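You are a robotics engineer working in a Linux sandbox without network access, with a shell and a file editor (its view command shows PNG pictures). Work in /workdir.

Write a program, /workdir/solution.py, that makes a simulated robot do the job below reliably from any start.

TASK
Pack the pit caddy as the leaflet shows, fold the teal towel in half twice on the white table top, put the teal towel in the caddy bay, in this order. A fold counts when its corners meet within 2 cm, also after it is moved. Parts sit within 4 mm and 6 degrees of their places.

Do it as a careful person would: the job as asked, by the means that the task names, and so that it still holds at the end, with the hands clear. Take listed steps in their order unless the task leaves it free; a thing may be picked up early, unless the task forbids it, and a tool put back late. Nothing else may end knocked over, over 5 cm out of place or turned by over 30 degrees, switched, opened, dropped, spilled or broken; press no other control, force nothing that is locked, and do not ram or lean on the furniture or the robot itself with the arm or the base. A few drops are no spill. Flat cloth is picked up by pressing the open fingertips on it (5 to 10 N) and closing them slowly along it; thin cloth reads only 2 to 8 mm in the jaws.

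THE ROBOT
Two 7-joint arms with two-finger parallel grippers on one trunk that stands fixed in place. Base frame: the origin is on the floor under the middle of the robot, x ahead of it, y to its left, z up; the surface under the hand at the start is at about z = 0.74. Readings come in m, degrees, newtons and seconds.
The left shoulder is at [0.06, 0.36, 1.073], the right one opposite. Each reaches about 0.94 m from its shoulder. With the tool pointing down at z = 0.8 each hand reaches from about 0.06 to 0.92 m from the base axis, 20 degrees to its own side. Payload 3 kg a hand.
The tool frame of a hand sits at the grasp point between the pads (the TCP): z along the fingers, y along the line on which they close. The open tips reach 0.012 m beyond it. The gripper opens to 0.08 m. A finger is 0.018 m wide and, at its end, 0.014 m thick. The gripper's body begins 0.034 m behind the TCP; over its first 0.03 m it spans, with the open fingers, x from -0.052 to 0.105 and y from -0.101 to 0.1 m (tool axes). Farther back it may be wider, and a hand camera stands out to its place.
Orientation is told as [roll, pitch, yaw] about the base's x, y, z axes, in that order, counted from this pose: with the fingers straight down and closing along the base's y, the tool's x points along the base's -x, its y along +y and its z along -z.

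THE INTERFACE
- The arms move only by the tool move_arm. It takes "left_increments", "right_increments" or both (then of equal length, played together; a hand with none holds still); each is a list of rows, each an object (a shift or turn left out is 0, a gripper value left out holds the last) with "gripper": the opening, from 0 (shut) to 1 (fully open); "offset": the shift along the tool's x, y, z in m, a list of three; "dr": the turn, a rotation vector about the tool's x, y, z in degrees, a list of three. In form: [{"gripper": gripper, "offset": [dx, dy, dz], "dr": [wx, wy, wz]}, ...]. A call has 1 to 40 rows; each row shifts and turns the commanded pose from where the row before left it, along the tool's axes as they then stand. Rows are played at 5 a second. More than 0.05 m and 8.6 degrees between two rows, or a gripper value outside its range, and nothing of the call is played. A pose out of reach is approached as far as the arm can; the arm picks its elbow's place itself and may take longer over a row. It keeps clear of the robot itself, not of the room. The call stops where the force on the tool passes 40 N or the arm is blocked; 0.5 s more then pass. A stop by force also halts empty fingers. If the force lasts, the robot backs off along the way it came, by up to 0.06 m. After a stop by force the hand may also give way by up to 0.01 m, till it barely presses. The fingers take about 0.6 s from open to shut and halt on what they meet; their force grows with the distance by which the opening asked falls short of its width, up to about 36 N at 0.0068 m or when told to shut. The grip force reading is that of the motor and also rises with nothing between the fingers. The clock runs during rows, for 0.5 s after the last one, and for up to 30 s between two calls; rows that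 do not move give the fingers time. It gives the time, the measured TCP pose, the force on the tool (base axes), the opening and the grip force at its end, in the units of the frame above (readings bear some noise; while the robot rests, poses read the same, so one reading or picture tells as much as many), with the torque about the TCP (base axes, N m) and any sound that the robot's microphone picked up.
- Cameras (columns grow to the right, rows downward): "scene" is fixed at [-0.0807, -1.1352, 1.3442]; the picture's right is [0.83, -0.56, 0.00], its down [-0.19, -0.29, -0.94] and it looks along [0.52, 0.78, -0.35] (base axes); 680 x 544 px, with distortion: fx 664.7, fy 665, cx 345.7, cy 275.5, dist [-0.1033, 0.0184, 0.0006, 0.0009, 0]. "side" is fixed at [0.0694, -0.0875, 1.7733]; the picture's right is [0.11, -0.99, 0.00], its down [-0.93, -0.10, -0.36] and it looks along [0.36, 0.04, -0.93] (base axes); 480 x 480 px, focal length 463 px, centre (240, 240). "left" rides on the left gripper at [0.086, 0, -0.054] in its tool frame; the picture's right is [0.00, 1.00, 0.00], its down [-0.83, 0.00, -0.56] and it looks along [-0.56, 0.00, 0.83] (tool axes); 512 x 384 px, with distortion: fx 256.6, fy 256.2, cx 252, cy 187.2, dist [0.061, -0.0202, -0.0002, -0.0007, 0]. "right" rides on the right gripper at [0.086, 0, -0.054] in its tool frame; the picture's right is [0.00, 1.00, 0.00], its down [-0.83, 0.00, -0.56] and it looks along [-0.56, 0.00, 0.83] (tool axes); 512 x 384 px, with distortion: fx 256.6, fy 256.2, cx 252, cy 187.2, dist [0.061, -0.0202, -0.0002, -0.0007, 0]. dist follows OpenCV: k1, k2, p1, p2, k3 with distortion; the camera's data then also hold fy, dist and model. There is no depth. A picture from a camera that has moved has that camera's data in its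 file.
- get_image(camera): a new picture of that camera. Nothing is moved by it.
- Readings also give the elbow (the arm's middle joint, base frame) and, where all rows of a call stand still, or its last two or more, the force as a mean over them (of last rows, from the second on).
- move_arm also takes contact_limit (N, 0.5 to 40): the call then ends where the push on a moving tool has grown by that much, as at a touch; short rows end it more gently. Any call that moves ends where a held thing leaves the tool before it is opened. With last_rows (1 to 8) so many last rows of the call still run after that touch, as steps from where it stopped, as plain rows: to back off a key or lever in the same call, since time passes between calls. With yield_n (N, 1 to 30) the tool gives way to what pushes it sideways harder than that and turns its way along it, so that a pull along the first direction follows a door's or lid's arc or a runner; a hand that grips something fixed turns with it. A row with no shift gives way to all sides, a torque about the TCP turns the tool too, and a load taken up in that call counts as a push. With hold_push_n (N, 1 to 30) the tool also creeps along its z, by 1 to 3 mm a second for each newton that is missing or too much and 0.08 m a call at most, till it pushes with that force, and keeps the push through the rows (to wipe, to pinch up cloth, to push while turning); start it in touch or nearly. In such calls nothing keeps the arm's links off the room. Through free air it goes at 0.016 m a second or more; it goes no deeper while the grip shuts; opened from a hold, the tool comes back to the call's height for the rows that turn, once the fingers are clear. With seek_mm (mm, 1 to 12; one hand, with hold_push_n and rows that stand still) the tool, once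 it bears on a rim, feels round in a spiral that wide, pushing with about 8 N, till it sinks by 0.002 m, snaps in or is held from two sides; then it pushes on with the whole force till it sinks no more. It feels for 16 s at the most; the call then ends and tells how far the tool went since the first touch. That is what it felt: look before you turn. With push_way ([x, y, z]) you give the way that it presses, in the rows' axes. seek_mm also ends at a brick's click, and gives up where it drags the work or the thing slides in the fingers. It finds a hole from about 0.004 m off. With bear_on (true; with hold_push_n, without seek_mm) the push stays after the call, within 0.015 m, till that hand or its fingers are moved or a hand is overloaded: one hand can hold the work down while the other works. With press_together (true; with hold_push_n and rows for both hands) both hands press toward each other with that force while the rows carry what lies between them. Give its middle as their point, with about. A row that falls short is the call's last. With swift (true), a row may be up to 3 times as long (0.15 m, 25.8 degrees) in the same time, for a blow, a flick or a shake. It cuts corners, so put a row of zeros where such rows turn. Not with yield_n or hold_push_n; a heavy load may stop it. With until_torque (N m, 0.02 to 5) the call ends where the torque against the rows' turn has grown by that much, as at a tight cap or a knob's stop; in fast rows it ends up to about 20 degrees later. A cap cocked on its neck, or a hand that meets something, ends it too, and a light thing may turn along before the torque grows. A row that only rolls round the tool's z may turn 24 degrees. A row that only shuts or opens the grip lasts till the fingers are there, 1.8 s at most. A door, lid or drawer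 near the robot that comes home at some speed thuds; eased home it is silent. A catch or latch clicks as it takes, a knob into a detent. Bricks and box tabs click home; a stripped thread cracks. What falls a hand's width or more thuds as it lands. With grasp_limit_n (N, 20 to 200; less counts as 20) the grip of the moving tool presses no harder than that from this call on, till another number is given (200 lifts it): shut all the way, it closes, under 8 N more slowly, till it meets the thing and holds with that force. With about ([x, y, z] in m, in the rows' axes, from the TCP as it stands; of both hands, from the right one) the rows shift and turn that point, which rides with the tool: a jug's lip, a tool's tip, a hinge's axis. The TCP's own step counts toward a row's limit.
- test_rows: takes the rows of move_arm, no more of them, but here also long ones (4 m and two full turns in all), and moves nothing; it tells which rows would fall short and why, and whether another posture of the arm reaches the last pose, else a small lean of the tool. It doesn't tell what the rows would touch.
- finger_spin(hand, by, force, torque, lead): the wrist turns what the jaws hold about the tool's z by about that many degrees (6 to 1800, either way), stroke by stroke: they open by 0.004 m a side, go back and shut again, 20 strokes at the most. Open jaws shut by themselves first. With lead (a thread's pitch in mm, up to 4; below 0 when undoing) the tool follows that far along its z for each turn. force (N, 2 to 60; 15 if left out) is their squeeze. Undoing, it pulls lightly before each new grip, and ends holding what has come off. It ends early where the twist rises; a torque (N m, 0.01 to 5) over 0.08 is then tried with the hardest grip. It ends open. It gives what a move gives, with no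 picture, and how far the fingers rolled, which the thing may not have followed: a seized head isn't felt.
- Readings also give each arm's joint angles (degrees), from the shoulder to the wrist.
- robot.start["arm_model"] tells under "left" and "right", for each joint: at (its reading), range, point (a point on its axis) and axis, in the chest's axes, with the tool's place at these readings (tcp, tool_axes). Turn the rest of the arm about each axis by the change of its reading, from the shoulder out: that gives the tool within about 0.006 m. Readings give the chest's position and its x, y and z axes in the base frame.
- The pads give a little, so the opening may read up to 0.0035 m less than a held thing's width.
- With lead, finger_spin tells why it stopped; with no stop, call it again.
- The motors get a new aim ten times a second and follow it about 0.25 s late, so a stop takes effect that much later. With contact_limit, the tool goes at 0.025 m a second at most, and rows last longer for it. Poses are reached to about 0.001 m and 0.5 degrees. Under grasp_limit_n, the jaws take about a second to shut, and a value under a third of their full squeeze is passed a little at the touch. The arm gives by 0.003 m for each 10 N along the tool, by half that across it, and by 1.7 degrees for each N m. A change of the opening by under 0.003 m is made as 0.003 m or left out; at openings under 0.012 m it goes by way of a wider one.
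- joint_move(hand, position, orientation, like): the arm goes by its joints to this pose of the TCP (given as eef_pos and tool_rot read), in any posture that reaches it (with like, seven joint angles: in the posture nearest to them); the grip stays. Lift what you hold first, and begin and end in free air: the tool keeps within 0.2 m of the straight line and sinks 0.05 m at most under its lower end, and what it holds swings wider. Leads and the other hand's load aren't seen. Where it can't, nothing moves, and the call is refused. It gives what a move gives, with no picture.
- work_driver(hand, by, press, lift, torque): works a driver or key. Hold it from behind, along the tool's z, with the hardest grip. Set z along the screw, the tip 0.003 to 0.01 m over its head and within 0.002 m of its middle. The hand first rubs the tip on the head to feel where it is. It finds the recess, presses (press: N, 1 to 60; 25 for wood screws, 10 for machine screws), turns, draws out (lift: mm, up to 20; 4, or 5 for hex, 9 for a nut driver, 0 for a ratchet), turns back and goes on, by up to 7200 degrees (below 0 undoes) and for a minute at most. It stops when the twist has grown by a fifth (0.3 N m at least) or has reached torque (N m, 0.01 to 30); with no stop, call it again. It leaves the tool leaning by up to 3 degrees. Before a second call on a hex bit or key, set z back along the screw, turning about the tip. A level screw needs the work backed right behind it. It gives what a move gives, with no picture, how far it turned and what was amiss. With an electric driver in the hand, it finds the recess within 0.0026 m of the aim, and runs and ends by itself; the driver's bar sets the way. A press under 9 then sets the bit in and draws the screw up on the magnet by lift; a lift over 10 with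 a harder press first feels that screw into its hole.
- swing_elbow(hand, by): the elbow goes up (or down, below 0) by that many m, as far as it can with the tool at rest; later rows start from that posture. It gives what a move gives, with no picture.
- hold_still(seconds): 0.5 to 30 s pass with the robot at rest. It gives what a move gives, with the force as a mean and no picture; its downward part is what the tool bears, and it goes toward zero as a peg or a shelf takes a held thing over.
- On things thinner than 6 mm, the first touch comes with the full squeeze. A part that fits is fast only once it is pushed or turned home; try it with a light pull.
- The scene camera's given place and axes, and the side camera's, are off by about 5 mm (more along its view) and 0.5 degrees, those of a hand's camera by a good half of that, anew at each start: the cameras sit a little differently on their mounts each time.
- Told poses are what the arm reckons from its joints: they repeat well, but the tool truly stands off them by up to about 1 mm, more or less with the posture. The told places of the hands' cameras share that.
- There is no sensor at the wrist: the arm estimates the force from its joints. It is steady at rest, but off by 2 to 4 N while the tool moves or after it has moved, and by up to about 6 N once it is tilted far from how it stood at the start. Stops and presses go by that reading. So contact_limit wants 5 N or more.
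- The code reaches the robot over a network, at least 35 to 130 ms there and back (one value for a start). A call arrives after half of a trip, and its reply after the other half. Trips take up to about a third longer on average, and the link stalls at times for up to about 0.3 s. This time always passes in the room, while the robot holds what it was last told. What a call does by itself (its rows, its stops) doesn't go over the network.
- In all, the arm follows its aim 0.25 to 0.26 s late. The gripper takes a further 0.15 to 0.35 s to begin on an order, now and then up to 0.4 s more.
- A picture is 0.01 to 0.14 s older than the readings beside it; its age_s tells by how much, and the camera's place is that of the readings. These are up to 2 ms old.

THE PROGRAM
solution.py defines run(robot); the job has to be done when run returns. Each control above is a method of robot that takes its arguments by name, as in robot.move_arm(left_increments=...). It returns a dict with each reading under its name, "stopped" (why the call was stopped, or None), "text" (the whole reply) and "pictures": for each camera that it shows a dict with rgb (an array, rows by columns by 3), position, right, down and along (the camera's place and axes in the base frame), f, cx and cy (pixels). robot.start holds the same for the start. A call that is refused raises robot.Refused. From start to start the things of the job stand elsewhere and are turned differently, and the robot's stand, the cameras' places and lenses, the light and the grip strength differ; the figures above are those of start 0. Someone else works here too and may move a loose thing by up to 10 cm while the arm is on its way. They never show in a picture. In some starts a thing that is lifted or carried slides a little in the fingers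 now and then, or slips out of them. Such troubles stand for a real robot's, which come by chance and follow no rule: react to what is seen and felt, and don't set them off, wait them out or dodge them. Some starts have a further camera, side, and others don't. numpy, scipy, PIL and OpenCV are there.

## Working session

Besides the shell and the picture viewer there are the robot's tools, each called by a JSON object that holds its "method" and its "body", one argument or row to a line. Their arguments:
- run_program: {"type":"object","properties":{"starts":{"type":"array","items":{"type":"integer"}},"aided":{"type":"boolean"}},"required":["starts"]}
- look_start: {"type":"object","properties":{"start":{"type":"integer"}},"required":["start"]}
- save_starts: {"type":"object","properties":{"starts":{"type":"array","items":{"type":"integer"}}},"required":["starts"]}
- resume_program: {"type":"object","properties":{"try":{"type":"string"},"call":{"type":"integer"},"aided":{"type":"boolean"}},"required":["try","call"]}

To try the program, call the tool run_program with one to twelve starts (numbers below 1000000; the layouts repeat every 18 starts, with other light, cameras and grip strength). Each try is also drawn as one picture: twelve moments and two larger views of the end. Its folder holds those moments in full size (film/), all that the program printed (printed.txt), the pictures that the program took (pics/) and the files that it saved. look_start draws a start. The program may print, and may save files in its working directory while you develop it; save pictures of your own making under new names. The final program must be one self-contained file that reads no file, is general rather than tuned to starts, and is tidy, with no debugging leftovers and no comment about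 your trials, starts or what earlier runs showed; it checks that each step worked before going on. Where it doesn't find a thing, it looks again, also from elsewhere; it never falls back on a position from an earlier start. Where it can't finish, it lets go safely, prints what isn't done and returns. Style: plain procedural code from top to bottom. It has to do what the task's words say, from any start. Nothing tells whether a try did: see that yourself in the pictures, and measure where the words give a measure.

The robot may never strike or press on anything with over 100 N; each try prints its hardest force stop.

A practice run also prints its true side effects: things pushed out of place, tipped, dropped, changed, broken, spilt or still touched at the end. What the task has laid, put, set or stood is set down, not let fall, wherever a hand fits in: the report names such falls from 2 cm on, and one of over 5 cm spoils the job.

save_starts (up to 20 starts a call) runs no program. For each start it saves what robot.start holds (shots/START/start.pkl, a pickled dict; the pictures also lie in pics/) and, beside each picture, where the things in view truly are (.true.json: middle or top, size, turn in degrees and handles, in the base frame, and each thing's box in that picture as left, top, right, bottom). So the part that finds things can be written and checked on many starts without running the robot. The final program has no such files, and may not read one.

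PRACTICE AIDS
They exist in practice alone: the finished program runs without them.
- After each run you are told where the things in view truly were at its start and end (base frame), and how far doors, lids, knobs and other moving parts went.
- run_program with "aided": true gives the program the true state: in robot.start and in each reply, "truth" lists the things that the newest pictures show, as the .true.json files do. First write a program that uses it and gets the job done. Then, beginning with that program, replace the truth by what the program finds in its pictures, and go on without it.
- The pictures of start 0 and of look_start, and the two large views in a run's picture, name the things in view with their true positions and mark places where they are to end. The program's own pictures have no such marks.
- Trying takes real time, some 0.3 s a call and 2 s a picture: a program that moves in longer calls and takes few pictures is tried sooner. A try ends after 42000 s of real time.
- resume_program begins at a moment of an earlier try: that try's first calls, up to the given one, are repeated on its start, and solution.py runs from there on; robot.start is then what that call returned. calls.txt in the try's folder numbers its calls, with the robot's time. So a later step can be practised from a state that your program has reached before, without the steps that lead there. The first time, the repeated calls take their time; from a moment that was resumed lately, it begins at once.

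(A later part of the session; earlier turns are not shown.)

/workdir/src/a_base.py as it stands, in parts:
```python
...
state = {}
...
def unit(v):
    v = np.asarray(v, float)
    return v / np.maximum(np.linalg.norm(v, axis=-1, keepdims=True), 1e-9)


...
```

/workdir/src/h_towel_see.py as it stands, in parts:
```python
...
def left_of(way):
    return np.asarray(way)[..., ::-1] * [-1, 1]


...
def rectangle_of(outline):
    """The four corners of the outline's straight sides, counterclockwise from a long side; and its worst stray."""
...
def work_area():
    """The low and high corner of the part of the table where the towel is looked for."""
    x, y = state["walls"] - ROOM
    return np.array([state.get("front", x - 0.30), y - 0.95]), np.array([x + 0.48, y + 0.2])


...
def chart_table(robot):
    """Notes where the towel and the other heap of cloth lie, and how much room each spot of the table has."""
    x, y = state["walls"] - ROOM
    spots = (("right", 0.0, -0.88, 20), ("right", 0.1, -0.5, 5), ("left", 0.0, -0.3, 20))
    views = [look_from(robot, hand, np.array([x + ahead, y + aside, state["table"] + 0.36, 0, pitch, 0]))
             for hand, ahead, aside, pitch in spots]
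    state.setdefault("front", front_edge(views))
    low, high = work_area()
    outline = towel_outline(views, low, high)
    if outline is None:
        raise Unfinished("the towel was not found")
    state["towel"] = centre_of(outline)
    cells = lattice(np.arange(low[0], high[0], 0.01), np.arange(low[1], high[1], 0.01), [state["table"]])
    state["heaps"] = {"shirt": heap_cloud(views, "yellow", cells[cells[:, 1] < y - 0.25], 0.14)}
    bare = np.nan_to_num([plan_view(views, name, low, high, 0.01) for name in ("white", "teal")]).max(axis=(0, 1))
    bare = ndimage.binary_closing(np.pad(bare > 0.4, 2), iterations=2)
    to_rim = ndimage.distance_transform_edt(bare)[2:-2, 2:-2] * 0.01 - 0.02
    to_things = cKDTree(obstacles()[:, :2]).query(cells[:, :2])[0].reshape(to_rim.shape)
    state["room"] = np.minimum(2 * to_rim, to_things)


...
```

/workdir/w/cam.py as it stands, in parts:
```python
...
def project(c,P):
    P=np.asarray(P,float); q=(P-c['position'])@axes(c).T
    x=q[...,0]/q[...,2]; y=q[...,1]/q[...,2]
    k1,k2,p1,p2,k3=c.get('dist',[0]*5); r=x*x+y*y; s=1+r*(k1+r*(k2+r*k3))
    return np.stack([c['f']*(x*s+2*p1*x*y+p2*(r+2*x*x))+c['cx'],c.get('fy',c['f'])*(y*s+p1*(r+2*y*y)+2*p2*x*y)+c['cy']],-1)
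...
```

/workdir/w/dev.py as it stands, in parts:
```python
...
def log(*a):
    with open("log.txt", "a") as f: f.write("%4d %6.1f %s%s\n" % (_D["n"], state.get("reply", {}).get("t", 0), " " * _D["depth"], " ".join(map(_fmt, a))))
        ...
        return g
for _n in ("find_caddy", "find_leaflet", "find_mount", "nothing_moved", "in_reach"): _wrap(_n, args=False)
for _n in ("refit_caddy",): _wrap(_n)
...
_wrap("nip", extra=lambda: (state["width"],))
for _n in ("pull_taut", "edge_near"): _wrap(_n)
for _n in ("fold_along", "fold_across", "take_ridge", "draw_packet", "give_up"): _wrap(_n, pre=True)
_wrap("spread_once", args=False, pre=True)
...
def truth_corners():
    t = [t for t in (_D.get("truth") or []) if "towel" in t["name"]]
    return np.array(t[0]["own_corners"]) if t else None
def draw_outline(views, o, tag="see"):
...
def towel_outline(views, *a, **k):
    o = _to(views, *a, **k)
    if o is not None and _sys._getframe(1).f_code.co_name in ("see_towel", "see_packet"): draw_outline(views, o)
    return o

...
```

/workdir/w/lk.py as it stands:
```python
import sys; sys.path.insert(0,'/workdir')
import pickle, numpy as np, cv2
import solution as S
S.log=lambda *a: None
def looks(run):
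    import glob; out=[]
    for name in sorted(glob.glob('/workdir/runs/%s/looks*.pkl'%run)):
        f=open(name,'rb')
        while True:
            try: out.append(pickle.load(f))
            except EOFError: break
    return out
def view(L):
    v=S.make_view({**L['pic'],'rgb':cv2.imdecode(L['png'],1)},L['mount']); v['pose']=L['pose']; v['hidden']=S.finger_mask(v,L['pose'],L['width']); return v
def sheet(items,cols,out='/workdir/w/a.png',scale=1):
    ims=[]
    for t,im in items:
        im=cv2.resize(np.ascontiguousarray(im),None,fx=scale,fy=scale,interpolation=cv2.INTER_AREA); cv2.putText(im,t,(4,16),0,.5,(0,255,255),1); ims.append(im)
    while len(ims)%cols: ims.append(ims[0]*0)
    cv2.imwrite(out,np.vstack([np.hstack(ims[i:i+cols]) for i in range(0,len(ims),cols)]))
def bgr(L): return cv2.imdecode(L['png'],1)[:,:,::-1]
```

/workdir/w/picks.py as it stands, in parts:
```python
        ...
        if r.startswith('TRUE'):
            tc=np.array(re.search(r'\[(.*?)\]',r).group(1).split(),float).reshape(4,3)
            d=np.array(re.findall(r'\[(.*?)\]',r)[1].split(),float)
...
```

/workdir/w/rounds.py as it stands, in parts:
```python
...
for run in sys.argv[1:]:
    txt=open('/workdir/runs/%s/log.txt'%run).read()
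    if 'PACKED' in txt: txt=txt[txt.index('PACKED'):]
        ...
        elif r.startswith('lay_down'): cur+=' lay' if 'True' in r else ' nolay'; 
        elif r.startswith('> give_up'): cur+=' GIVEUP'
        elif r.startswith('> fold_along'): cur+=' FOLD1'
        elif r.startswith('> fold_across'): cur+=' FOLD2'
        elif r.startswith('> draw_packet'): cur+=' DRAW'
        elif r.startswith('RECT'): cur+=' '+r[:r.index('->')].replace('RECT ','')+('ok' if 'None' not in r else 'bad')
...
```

```bash
cd /workdir && cat > w/folds.py <<'EOF'
# folds.py RUN... : compact log of everything from each fold 1 on
import sys,re
for run in sys.argv[1:]:
    out=[];on=False
    for l in open('/workdir/runs/%s/log.txt'%run):
        n=l[:4].strip(); t=re.sub(r'\s+',' ',l[12:]).strip()
        if t.startswith('> fold_along'): on=True; out.append('\n %s F1'%n)
        elif t.startswith('> spread_once'): on=False
        elif not on: continue
        elif t.startswith('> fold_across'): out.append('| %s F2'%n)
        elif t.startswith('> draw_packet'): out.append('| %s DRAW'%n)
        elif t.startswith('RECT'): out.append('R'+re.search(r'\[.*?\] \S+',t).group(0).replace('.','',4).replace('[ ','[')+('X' if 'None' in t else ''))
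        elif t.startswith('TRUE'): out.append('T'+str([round(float(x)*1000) for x in re.findall(r'\[(.*?)\]',t)[1].split()]).replace(',',''))
        elif t.startswith('nip'): h=t.split()[1]; out.append('nip%s%.1f'%(h[0],1000*float(re.search(h+r':([-\d.e]+)',t).group(1))))
        elif t.startswith('take_ridge'): out.append('ridge'+t.split('->')[1].strip()[0])
        elif t.startswith('> give_up'): out.append('GIVEUP')
        elif t.startswith('edge_near') and 'None' in t: out.append('noedge')
        elif t.startswith('in_reach') and 'False' in t: out.append('unreach')
        elif t.startswith('STOP') and 'touch' not in t: out.append('STOP('+t[15:70]+')')
        elif re.match('(fold_across|fold_along|draw_packet|lay_down).*-> False',t): out.append(t.split()[0]+'=F')
        elif t.startswith('DONE'): out.append('DONE')
    print(run,' '.join(out))
EOF
python3 w/folds.py 061_start{1,9,14,15,20,11,12,13,17,18}
```

```text
061_start1 
 506 F1 nipl2.1 nipr2.5 T[2 396 14 392 395 393] R[395 135 394 132] 5.3 | 535 F2 STOP( row 8 (right hand): the force on the tool passed its l) nipr0.0 ridgeF GIVEUP T[2 393 12 387 391 389] 
 578 F1 fold_along=F 
 605 F1 nipl2.1 nipr2.5 T[4 395 11 393 399 390] R[393 132 397 134] 6.4 | 633 F2 nipr3.2 ridgeT GIVEUP T[7 3 21 30 10 23]
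061_start9 
 590 F1 nipl2.6 STOP( row 13 (right hand): the force on the tool passed its ) nipr3.1 T[9 393 18 392 400 385] R[396 134 397 131] 8.3 | 618 F2 nipr3.2 ridgeT GIVEUP T[16 46 39 27 62 12] 
 793 F1 fold_along=F
061_start14 
 641 F1 nipl2.7 nipr2.1 T[39 370 19 389 384 374] R[383 133 387 131] 8.7 | 669 F2 nipr4.6 ridgeT T[40 49 27 10 17 39] R[196 148 205 138] 5.3 | 696 DRAW nipl4.9 T[34 43 28 12 17 32] R[204 152 196 137] 7.5X T[34 43 28 12 17 32] 
 897 F1 fold_along=F 
 925 F1 nipl2.2 nipr2.0
061_start15 
 599 F1 nipl2.9 nipr2.9 T[13 392 8 392 398 387] R[394 135 395 137] 3.3 | 628 F2 nipl4.2 ridgeT T[19 17 19 19 16 31] R[199 151 203 136] 9.2X T[19 17 19 19 16 31] 
 920 F1 nipl2.2 nipr2.2
061_start20 
 458 F1 nipl2.3 nipr2.3 T[16 389 15 389 400 378] R[396 127 394 131] 6.9 | 487 F2 nipl2.9 ridgeF GIVEUP T[15 308 17 309 322 294] 
 602 F1 nipl2.3 nipr2.3 T[10 392 44 366 401 356] R[393 131 397 136] 10 | 630 F2 STOP( row 7 (right hand): the force on the tool passed its l) STOP( row 4 (right hand): the force on the tool passed its l) STOP( row 4 (right hand): the force on the tool passed its l) STOP( row 4 (right hand): the force on the tool passed its l) nipr2.9 ridgeF GIVEUP T[5 323 48 291 328 286] 
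 742 F1 nipl2.3 nipr2.9 T[12 393 26 376 393 376] R[391 129 394 132] 8 | 770 F2 nipl3.2 ridgeT GIVEUP T[25 77 39 23 62 41]
061_start11 
 651 F1 nipl2.4 nipr2.4 T[10 393 5 386 390 390] R[389 129 394 132] 7.6 | 680 F2 nipl3.3 ridgeT T[7 11 22 21 15 25] R[204 140 193 139] 3.7 | 705 DRAW nipl4.4 T[6 10 23 20 13 24] R[200 139 196 138] 3.3 | 720 DRAW nipl4.2 STOP( row 6 (left hand): the arm was blocked (forearm on som) T[2 8 5 8 9 7] R[203 140 201 140] 2 DONE
061_start12 
 577 F1 nipl2.5 nipr2.3 T[8 388 21 377 384 381] R[391 133 386 128] 6 | 606 F2 nipr5.0 ridgeT T[12 13 20 16 5 25] R[191 140 207 139] 5.9 | 631 DRAW nipl5.9 T[12 9 19 18 4 25] R[195 140 204 140] 6.2 | 646 DRAW nipl6.1 STOP( row 5 (left hand): the arm was blocked (forearm on som) T[5 7 18 20 4 24] R[203 140 204 141] 5.1 DONE
061_start13 
 727 F1 nipl2.4 nipr2.2 T[13 392 12 394 402 384] R[397 133 393 135] 8.9 | 756 F2 nipl3.7 ridgeT T[13 18 8 5 9 17] R[201 139 200 138] 2.9 | 781 DRAW nipl4.3 T[11 15 8 4 9 14] R[198 139 199 138] 2.3 | 797 DRAW nipl4.0 T[3 11 6 4 10 6] R[201 142 203 139] 2.7 DONE
061_start17 
 619 F1 nipl2.1 nipr2.4 T[11 390 23 377 399 368] R[394 136 396 133] 7.7 | 646 F2 nipr2.7 ridgeF GIVEUP T[9 376 21 363 384 355] 
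 748 F1 fold_along=F 
 776 F1 nipl1.5 nipr3.0 T[2 391 4 395 392 394] R[394 133 394 134] 5.5 | 803 F2 nipr3.9 ridgeT T[7 9 10 7 14 4] R[197 137 199 138] 2.4 | 828 DRAW nipl3.9 T[6 7 11 5 11 6] R[198 137 198 139] 2.5 | 843 DRAW nipl5.1 T[4 7 8 3 8 5] R[204 140 203 139] 2.3 DONE
061_start18 
 578 F1 nipl2.3 nipr2.9 T[37 386 10 382 384 384] R[389 131 392 139] 12.5X 
 636 F1 nipl2.3 nipr2.5 T[22 380 12 393 393 380] R[394 138 391 133] 10.6 | 663 F2 nipr3.2 ridgeT GIVEUP T[25 71 23 31 47 54] 
 851 F1 nipl2.3 nipr2.5 T[11 381 14 394 380 396] R[396 136 397 135] 7.4 | 879 F2 STOP( row 6 (right hand): the force on the tool passed its l) STOP( row 10 (right hand): the force on the tool passed its ) nipr3.6 ridgeT T[14 21 13 8 16 19] R[200 136 199 138] 2.9 | 913 DRAW nipl4.5 T[13 20 13 8 14 19] R[200 136 199 138] 2.8 | 929 DRAW nipl5.9 T[13 19 7 7 9 20] R[204 138 204 140] 2.4 DONE
```

```bash
cd /workdir
cd w && cat > t11.py <<'EOF'
from lk import *
items=[]
for run in ['061_start%d'%k for k in (11,12,13,14,15,17,18)]+['059_start%d'%k for k in (3,5,8)]:
    Ls=[L for L in looks(run) if L['by']=='look_from' and L['state'].get('folds')==2]
    for L in [Ls[0],Ls[-1]]:
        S.state.update(L['state']); v=view(L); tc=np.array([t for t in L['truth'] if 'towel' in t['name']][0]['own_corners'])
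        mid=tc[:,:2].mean(0); lo,hi,res=mid-.06,mid+.06,.0005
        P=np.stack(np.broadcast_arrays(np.arange(hi[0],lo[0],-res)[:,None],np.arange(hi[1],lo[1],-res)[None],.748),-1)[:240,:240]
        uv=S.project(v,P).astype(np.float32); im=np.uint8(255*np.clip(cv2.remap(v['rgb'],uv[...,0],uv[...,1],cv2.INTER_CUBIC)[:,:,::-1]*1.2,0,1)).copy()
        for k,p in enumerate(tc):
            q=v['at']+(p-v['at'])*(.748-v['at'][2])/(p[2]-v['at'][2]); px=(int((hi[1]-q[1])/res),int((hi[0]-q[0])/res)); cv2.circle(im,px,2,(255,0,255),-1)
        cv2.putText(im,str(np.round((tc[:,2]-.74)*1000).astype(int)),(4,234),0,.45,(0,0,255),1)
        items.append((run[9:]+'/%d'%L['n'],im))
sheet(items,7)
EOF
python3 t11.py; grep -A12 " 630 .*> fold_across" ../runs/061_start20/log.txt | cut -c1-330 | sed 's/  */ /g; s/the force on the tool passed its limit//'; grep -h -B1 -A1 BLOCK ../runs/061_start1[12]/log.txt | cut -c1-230| sed 's/  */ /g'
```

```text
 630 944.0 > fold_across [ 0.4659 -0.3425] [-0.4973 -0.8676]
 631 944.0 in_reach -> True 
 633 946.9 edge_near view633r [ 0.4659 -0.3425] [-0.4973 -0.8676] -> [ 0.4667 -0.3412] 
 633 946.9 > take_ridge right [ 0.4667 -0.3412] [-0.4973 -0.8676]
 635 948.3 move None [] [r, [ 0.4672 -0.3398 0.7589], [-0.1 -2. 0.7], 0.0499]
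 636 949.8 STOP stopped in row 7 (right hand):  at 67 N (the readings are from after the stop); the commanded pose is now the measured one [] [r, [ 0.4665 -0.3394 0.7555], [-1.3 -2.1 3.3], 0.0284, [-0.04 -0.07 0.05], [ -0.1 -14.9 60.2]]
 637 952.4 STOP stopped in row 4 (right hand):  at 50 N (the readings are from after the stop); the commanded pose is now the measured one [] [r, [ 0.4665 -0.3404 0.7558], [-1.8 -0.4 0.4], 0.0226, [-0.08 0. 0.12], [ 0. -14.9 60.2]]
 638 954.0 STOP stopped in row 4 (right hand):  at 79 N (the readings are from after the stop); the commanded pose is now the measured one [] [r, [ 0.4664 -0.3407 0.7559], [-1.4 -0.5 0.2], 0.0168, [ 0.07 -0.12 0.05], [ 0. -14.8 60.2]]
 639 955.3 STOP stopped in row 4 (right hand):  at 50 N (the readings are from after the stop); the commanded pose is now the measured one [] [r, [ 0.4667 -0.341 0.7556], [-1.9 0.1 1.1], 0.0116, [ 0.14 -0.07 -0.03], [ 0.1 -14.8 60.2]]
 640 957.2 nip right [ 0.4675 -0.3398 0.7539 0. -15. 60.1774] -> True {left:0.0496,right:0.0029} 
 644 965.0 set_jaws left 0.08 -> 0.08 
 647 970.4 set_jaws left 0.08 -> 0.08 
 647 970.4 take_ridge -> False 
 731 1158.2 draw_packet -> True 
 732 1158.2 BLOCK [0.0371, 0.5369, 1.347] [0.0781, -0.3469, 1.399] [ 59. -38. -61. 154. -34. 65. 28.] [-36. -13. 15. 129. -4. 82. -20.]
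 732 1158.2 STOP stopped in row 6 (left hand): the arm was blocked (forearm on something outside); the commanded pose is now the measured one [] [l, [0.401 0.3618 0.9596], [-0.3 -2.1 -0.7], 0.0262] [r, [ 0.4402 -0.5202 1.0794], 
--
 656 925.8 draw_packet -> True 
 657 925.8 BLOCK [-0.0011, 0.4851, 1.369] [0.0817, -0.3429, 1.398] [ 42. -35. -39. 165. -22. 58. 27.] [-40. -13. 19. 128. -3. 83. -21.]
 657 925.8 STOP stopped in row 5 (left hand): the arm was blocked (forearm on something outside); the commanded pose is now the measured one [] [l, [0.3432 0.3175 0.9437], [ 0.1 -0.4 -0.2], 0.0257] [r, [ 0.4406 -0.52 1.0798], 
```

View /workdir/w/a.png

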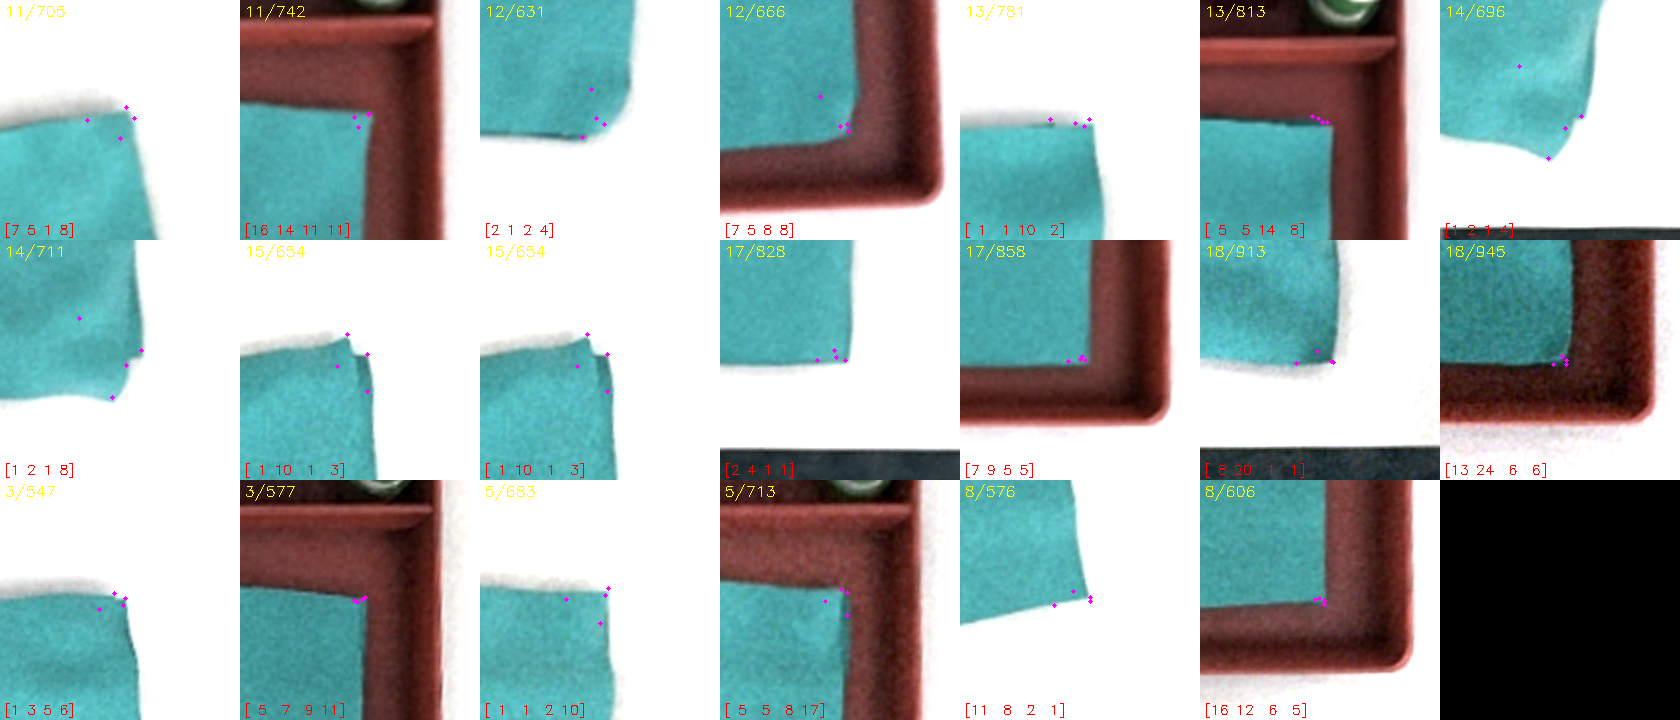

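```bash
cd /workdir
cd w && cat > t12.py <<'EOF'
from lk import *
import re
runs=sys.argv[1:]
for run in runs:
    Ls=[L for L in looks(run) if L['by']=='look_from' and L['state'].get('folds')==2]
    out=[]
    for L in Ls:
        tc=np.array([t for t in L['truth'] if 'towel' in t['name']][0]['own_corners']); w=L['state']['way']
        if not out or L['n']-n>40: order=[0,1,2,3] if tc[:2,2].sum()<tc[2:,2].sum() else [2,3,0,1]; a=-(tc[:,:2]@w); order=order if a[order[0]]<a[order[1]] else [order[1],order[0],order[3],order[2]]
        n=L['n']; t=tc[order]-tc[order[3]]; out.append('%s/%s'%(np.round(-t[:3,:2]@w*1000).astype(int),np.round(t[:3,:2]@S.left_of(w)*1000).astype(int)))
    if out: print(run,re.sub(' +',' ',' '.join(out)))
EOF
python3 t12.py 061_start{11,12,13,14,15,17,18} 059_start{3,5,8}; cat > spikes.py <<'EOF'
import sys,re,glob,collections
tot=collections.Counter(); 
for f in sorted(sum([glob.glob('/workdir/runs/%s_*/log.txt'%r) for r in sys.argv[1:]],[])):
    ctx='pack'; ev=[]
    for l in open(f):
        t=l[12:].strip()
        if t.startswith('> ') and t.split()[1] in('spread_once','fold_along','fold_across','draw_packet'): ctx=t.split()[1]
        m=re.search(r'STOP stopped in row (\d+).*limit at (\d+) N.*?\[[lr], \[.*?\], \[.*?\], ([\d.e-]+)',t)
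        if m: ev.append('%sN@r%s/w%.0f'%(m[2],m[1],1000*float(m[3])))
        if t.startswith('nip'):
            p=re.search(r'\[(.*?)\]',t)[1].split(); h=t.split()[1]; tot[ctx,p[4]]+=1
            if ev: print(f.split('/')[3],l[:4],ctx,h,p[4],ev,re.search(h+r':([-\d.e]+)',t)[1]); ev=[]
print(dict(tot))
EOF
python3 spikes.py 059 061
```

```text
061_start11 [-20 0 5]/[ 7 14 5] [-20 0 4]/[ 2 12 4] [-6 -4 0]/[1 6 0]
061_start12 [-11 -4 -7]/[ 7 -3 -18] [-5 2 -8]/[ 7 -3 -17] [ 5 4 -9]/[ 3 -1 -15]
061_start13 [-15 -2 2]/[-2 0 2] [-12 -1 1]/[-3 -1 2] [-5 -2 -1]/[-5 -4 -1]
061_start14 [-22 7 11]/[-44 -16 -24] [-16 7 11]/[-40 -16 -25]
061_start15 [ 0 14 15]/[14 27 8]
061_start17 [-8 1 6]/[ 2 -3 2] [-6 4 5]/[ 2 -2 2] [-5 2 3]/[ 2 -1 1]
061_start18 [-8 3 6]/[ 5 -1 2] [-6 6 6]/[5 0 3] [0 7 5]/[7 5 6]
059_start3 [-5 6 6]/[7 5 2] [-6 6 6]/[6 5 1] [0 5 3]/[-2 -3 -2]
059_start5 [-15 4 3]/[ 7 16 1] [-9 5 3]/[ 3 14 1] [-5 6 5]/[ 4 11 0]
059_start8 [-13 -2 2]/[ 0 -4 0] [-9 -3 1]/[ 3 -3 -2] [-2 0 1]/[2 1 3]
059_start0  569 spread_once right 12. ['40N@r5/w40', '40N@r10/w3'] 0.0035
059_start12  528 spread_once left -15. ['44N@r2/w3'] 0.0063
059_start13  388 spread_once right -15. ['110N@r1/w76', '40N@r1/w18'] 0.0022
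059_start13  495 fold_across right -15. ['59N@r4/w44'] 0.0043
059_start16  566 spread_once left -15. ['40N@r11/w8'] 0.0028
059_start16  664 spread_once right 12. ['40N@r4/w50', '54N@r13/w0'] 0
061_start1  543 fold_across right -15. ['48N@r8/w23'] 0
061_start11  529 spread_once right -15. ['54N@r13/w3'] 0.0029
061_start15  813 spread_once right -15. ['62N@r4/w44', '49N@r9/w13'] 0.0024
061_start18  888 fold_across right -15. ['40N@r6/w34', '41N@r10/w4'] 0.0036
061_start20  640 fold_across right -15. ['67N@r7/w28', '50N@r4/w23', '79N@r4/w17', '50N@r4/w12'] 0.0029
061_start9  603 fold_along right -15. ['47N@r13/w3'] 0.0031
{('spread_once', '-15.'): 272, ('spread_once', '12.'): 98, ('fold_along', '-15.'): 37, ('fold_along', '12.'): 15, ('fold_across', '-15.'): 21, ('draw_packet', '12.'): 10, ('draw_packet', '-15.'): 7}
```

```bash
cd /workdir/w && cat > nips.py <<'EOF'
import sys,re,glob,numpy as np
np.set_printoptions(suppress=True,precision=2,linewidth=200)
def load(runs):
    R=[]
    for f in sorted(sum([glob.glob('/workdir/runs/%s_*/log.txt'%r) for r in runs],[])):
        ctx='pack'; mv=[]
        for l in open(f):
            t=l[12:].strip()
            if t.startswith('> ') and t.split()[1] in('spread_once','fold_along','fold_across','draw_packet'): ctx=t.split()[1]; mv=[]
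            m=re.search(r'\[([lr]), \[(.*?)\], \[(.*?)\], ([\d.e-]+)(, \[(.*?)\])?',t)
            if m and t.startswith(('move','STOP')): mv.append(dict(p=np.array(m[2].split(),float),F=np.array(m[3].split(),float),w=float(m[4]),push=m[6] is not None,tq=m[6] and np.array(m[6].split(),float),spike='limit at' in t))
            if t.startswith('nip'):
                k=[i for i,x in enumerate(mv) if x['push']]; h=t.split()[1]
                if k and k[0]: R.append(dict(run=f.split('/')[3],n=int(l[:4]),ctx=ctx,h=h,pose=np.array(re.search(r'\[(.*?)\]',t)[1].split(),float),pre=mv[k[0]-1],first=mv[k[0]],end=mv[k[-1]],spike=any(mv[i]['spike'] for i in k),w=1000*float(re.search(h+r':([-\d.e]+)',t)[1])))
                mv=[]
    return R
if __name__=='__main__':
    R=load(sys.argv[1:])
    for h in('left','right'):
        for p in(-15,12):
            A=[r for r in R if r['h']==h and r['pose'][4]==p and not r['spike'] and r['ctx']!='draw_packet']
            q=lambda f:np.percentile([f(r) for r in A],[10,50,90])
            print(h,p,len(A),'preFz',q(lambda r:r['pre']['F'][2]),'endFz',q(lambda r:r['end']['F'][2]),'dz',q(lambda r:1000*(r['end']['p'][2]-r['pose'][2])),'miss',sum(r['w']<1.35 for r in A))
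    for r in R:
        if r['spike'] or r['ctx']=='fold_across': print(r['run'],r['n'],r['ctx'][:8],r['h'][0],'SP'*r['spike'],r['pose'][[0,1,5]],'pre',r['pre']['F'][2],'dz %.1f'%(1000*(r['end']['p'][2]-r['pose'][2])),'w %.1f'%r['w'])
EOF
python3 nips.py 059 061
```

```text
left -15 157 preFz [-0.84  0.4   2.2 ] endFz [4.32 5.9  7.1 ] dz [0.42 2.2  3.9 ] miss 15
left 12 54 preFz [-1.14  0.35  1.94] endFz [4.7 6.  7.2] dz [1.02 1.9  3.5 ] miss 1
right -15 165 preFz [-1.1  0.3  2.2] endFz [5.1  6.   7.56] dz [1.5  2.1  3.86] miss 5
right 12 57 preFz [-1.32  0.7   2.6 ] endFz [4.06 5.9  7.44] dz [0.06 2.3  3.98] miss 10
059_start0 569 spread_o r SP [ 0.32 -0.42 -9.7 ] pre 1.2 dz 0.3 w 3.5
059_start13 495 fold_acr r SP [ 0.47 -0.21 40.14] pre -0.2 dz 1.6 w 4.3
059_start16 566 spread_o l SP [   0.4     0.12 -102.98] pre -0.1 dz 0.2 w 2.8
059_start16 664 spread_o r SP [ 0.32 -0.2  20.57] pre 0.9 dz 0.2 w 0.0
059_start3 533 fold_acr r  [ 0.42  0.07 -0.38] pre 0.0 dz 0.9 w 3.3
059_start5 669 fold_acr l  [   0.55   -0.2  -120.  ] pre 0.0 dz 2.2 w 3.6
059_start6 485 fold_acr r  [ 0.41 -0.07 40.17] pre 1.2 dz 1.3 w 3.1
059_start6 583 fold_acr l  [   0.61   -0.   -169.07] pre 2.2 dz -1.1 w 3.1
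059_start8 561 fold_acr l  [   0.6    -0.03 -179.99] pre 0.3 dz 1.9 w 4.2
061_start1 543 fold_acr r SP [ 0.47 -0.26 40.39] pre 0.7 dz 1.4 w 0.0
061_start1 640 fold_acr r  [ 0.47 -0.26 39.52] pre 1.0 dz 2.2 w 3.2
061_start11 529 spread_o r SP [ 0.51 -0.22 77.14] pre 1.0 dz 1.7 w 2.9
061_start11 687 fold_acr l  [   0.59   -0.16 -120.13] pre -1.1 dz 2.3 w 3.3
061_start12 613 fold_acr r  [ 0.47 -0.34 60.45] pre -1.4 dz 1.8 w 5.0
061_start13 763 fold_acr l  [   0.6    -0.14 -120.12] pre 1.6 dz 0.7 w 3.7
061_start14 678 fold_acr r  [  0.63   0.   169.78] pre 0.6 dz 1.7 w 4.6
061_start15 636 fold_acr l  [   0.57   -0.12 -120.08] pre 0.1 dz 1.8 w 4.2
061_start15 813 spread_o r SP [  0.49  -0.28 103.15] pre -2.3 dz 1.8 w 2.4
061_start17 653 fold_acr r  [ 0.49 -0.29 50.62] pre 0.6 dz 1.3 w 2.7
061_start17 810 fold_acr r  [ 0.46 -0.26 39.06] pre 0.2 dz 0.8 w 3.9
061_start18 670 fold_acr r  [ 0.47 -0.26 39.53] pre 0.4 dz 2.4 w 3.2
061_start18 888 fold_acr r SP [ 0.48 -0.29 49.73] pre 1.9 dz 0.7 w 3.6
061_start20 494 fold_acr l  [   0.55   -0.18 -120.27] pre 0.5 dz 1.6 w 2.9
061_start20 640 fold_acr r SP [ 0.47 -0.34 60.18] pre 0.7 dz 1.7 w 2.9
061_start20 777 fold_acr l  [   0.52   -0.18 -119.17] pre 0.8 dz 1.9 w 3.2
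061_start9 603 fold_alo r SP [  0.47  -0.22 101.52] pre -1.1 dz 2.0 w 3.1
061_start9 625 fold_acr r  [ 0.48 -0.21 38.1 ] pre -0.2 dz 1.9 w 3.2
```

```bash
cd /workdir/w && python3 - <<'EOF'
from nips import *
R=load(['055','059','061'])
for r in R: r['d']=np.hypot(r['pose'][0]-.06,r['pose'][1]-(.36 if r['h']=='left' else -.36))
for a,b in zip([0,.3,.35,.4,.425,.45,.475,.5,.6],[.3,.35,.4,.425,.45,.475,.5,.6,1]):
    print(a,b,*[(p,c,sum(r['spike'] for r in A),len(A)) for p in(-15,12) for c in(0,1) for A in [[r for r in R if a<=r['d']<b and r['pose'][4]==p and (r['ctx']=='fold_across')==c]] if A])
EOF
```

```text
0 0.3 (12, 0, 1, 3)
0.3 0.35 (12, 0, 1, 22)
0.35 0.4 (-15, 0, 0, 2) (12, 0, 0, 12)
0.4 0.425 (-15, 0, 1, 7) (-15, 1, 2, 9) (12, 0, 0, 3)
0.425 0.45 (-15, 0, 2, 19) (-15, 1, 3, 8) (12, 0, 0, 10)
0.45 0.475 (-15, 0, 0, 28) (-15, 1, 0, 3) (12, 0, 0, 6)
0.475 0.5 (-15, 0, 1, 17) (12, 0, 0, 7)
0.5 0.6 (-15, 0, 0, 162) (-15, 1, 0, 1) (12, 0, 0, 53)
0.6 1 (-15, 0, 0, 191) (-15, 1, 0, 10) (12, 0, 0, 55)
```

```bash
cd /workdir
cd w && cat > t13.py <<'EOF'
from lk import *
items=[]
for run in sys.argv[1:]:
    Ls=[L for L in looks(run) if L['by']=='see_towel']; prs=list(zip(Ls[::2],Ls[1::2]))
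    for i,(A,B) in enumerate(prs):
        if A['state']['folds']==1 and prs[i-1][0]['state']['folds']==0:
          col=[]
          for pair,hh in ((prs[i-1],.15),(prs[i],.09)):
            S.state.update(pair[0]['state']); vs=[view(L) for L in pair]; tc=np.array([t for t in pair[1]['truth'] if 'towel' in t['name']][0]['own_corners'])
            o=S.towel_outline(vs,*S.work_area()); c,_=S.rectangle_of(o); mid=c.mean(0); a=S.unit(c[1]-c[0]); a*=np.sign(a[1]); b=S.left_of(a); res=.0012
            U,V=np.meshgrid(np.arange(.215,-.215,-res),np.arange(-hh,hh,res)); P=np.dstack([mid+U[...,None]*a+V[...,None]*b,0*U+.743])
            ims=[cv2.remap(v['rgb'],*np.moveaxis(S.project(v,P).astype(np.float32),-1,0),cv2.INTER_CUBIC) for v in vs]
            im=np.uint8(255*np.clip(np.where(U[...,None]>0,*ims)[:,:,::-1]*1.2,0,1)).copy()
            for p in tc:
                px=(int((.215-(p[:2]-mid)@a)/res),int(((p[:2]-mid)@b+hh)/res)); cv2.circle(im,px,2,(255,0,255),-1)
                if p[2]>.746: cv2.putText(im,'%d'%((p[2]-.74)*1000),(px[0]-10,px[1]+14),0,.4,(0,0,255),1)
            col.append(im)
          items.append((run[9:]+'/%d'%A['n'],np.vstack(col)))
sheet(items[:15],5)
EOF
python3 t13.py 061_start{1,9,14,20,12,13,17,18,15}
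```

```text
(no output)
```

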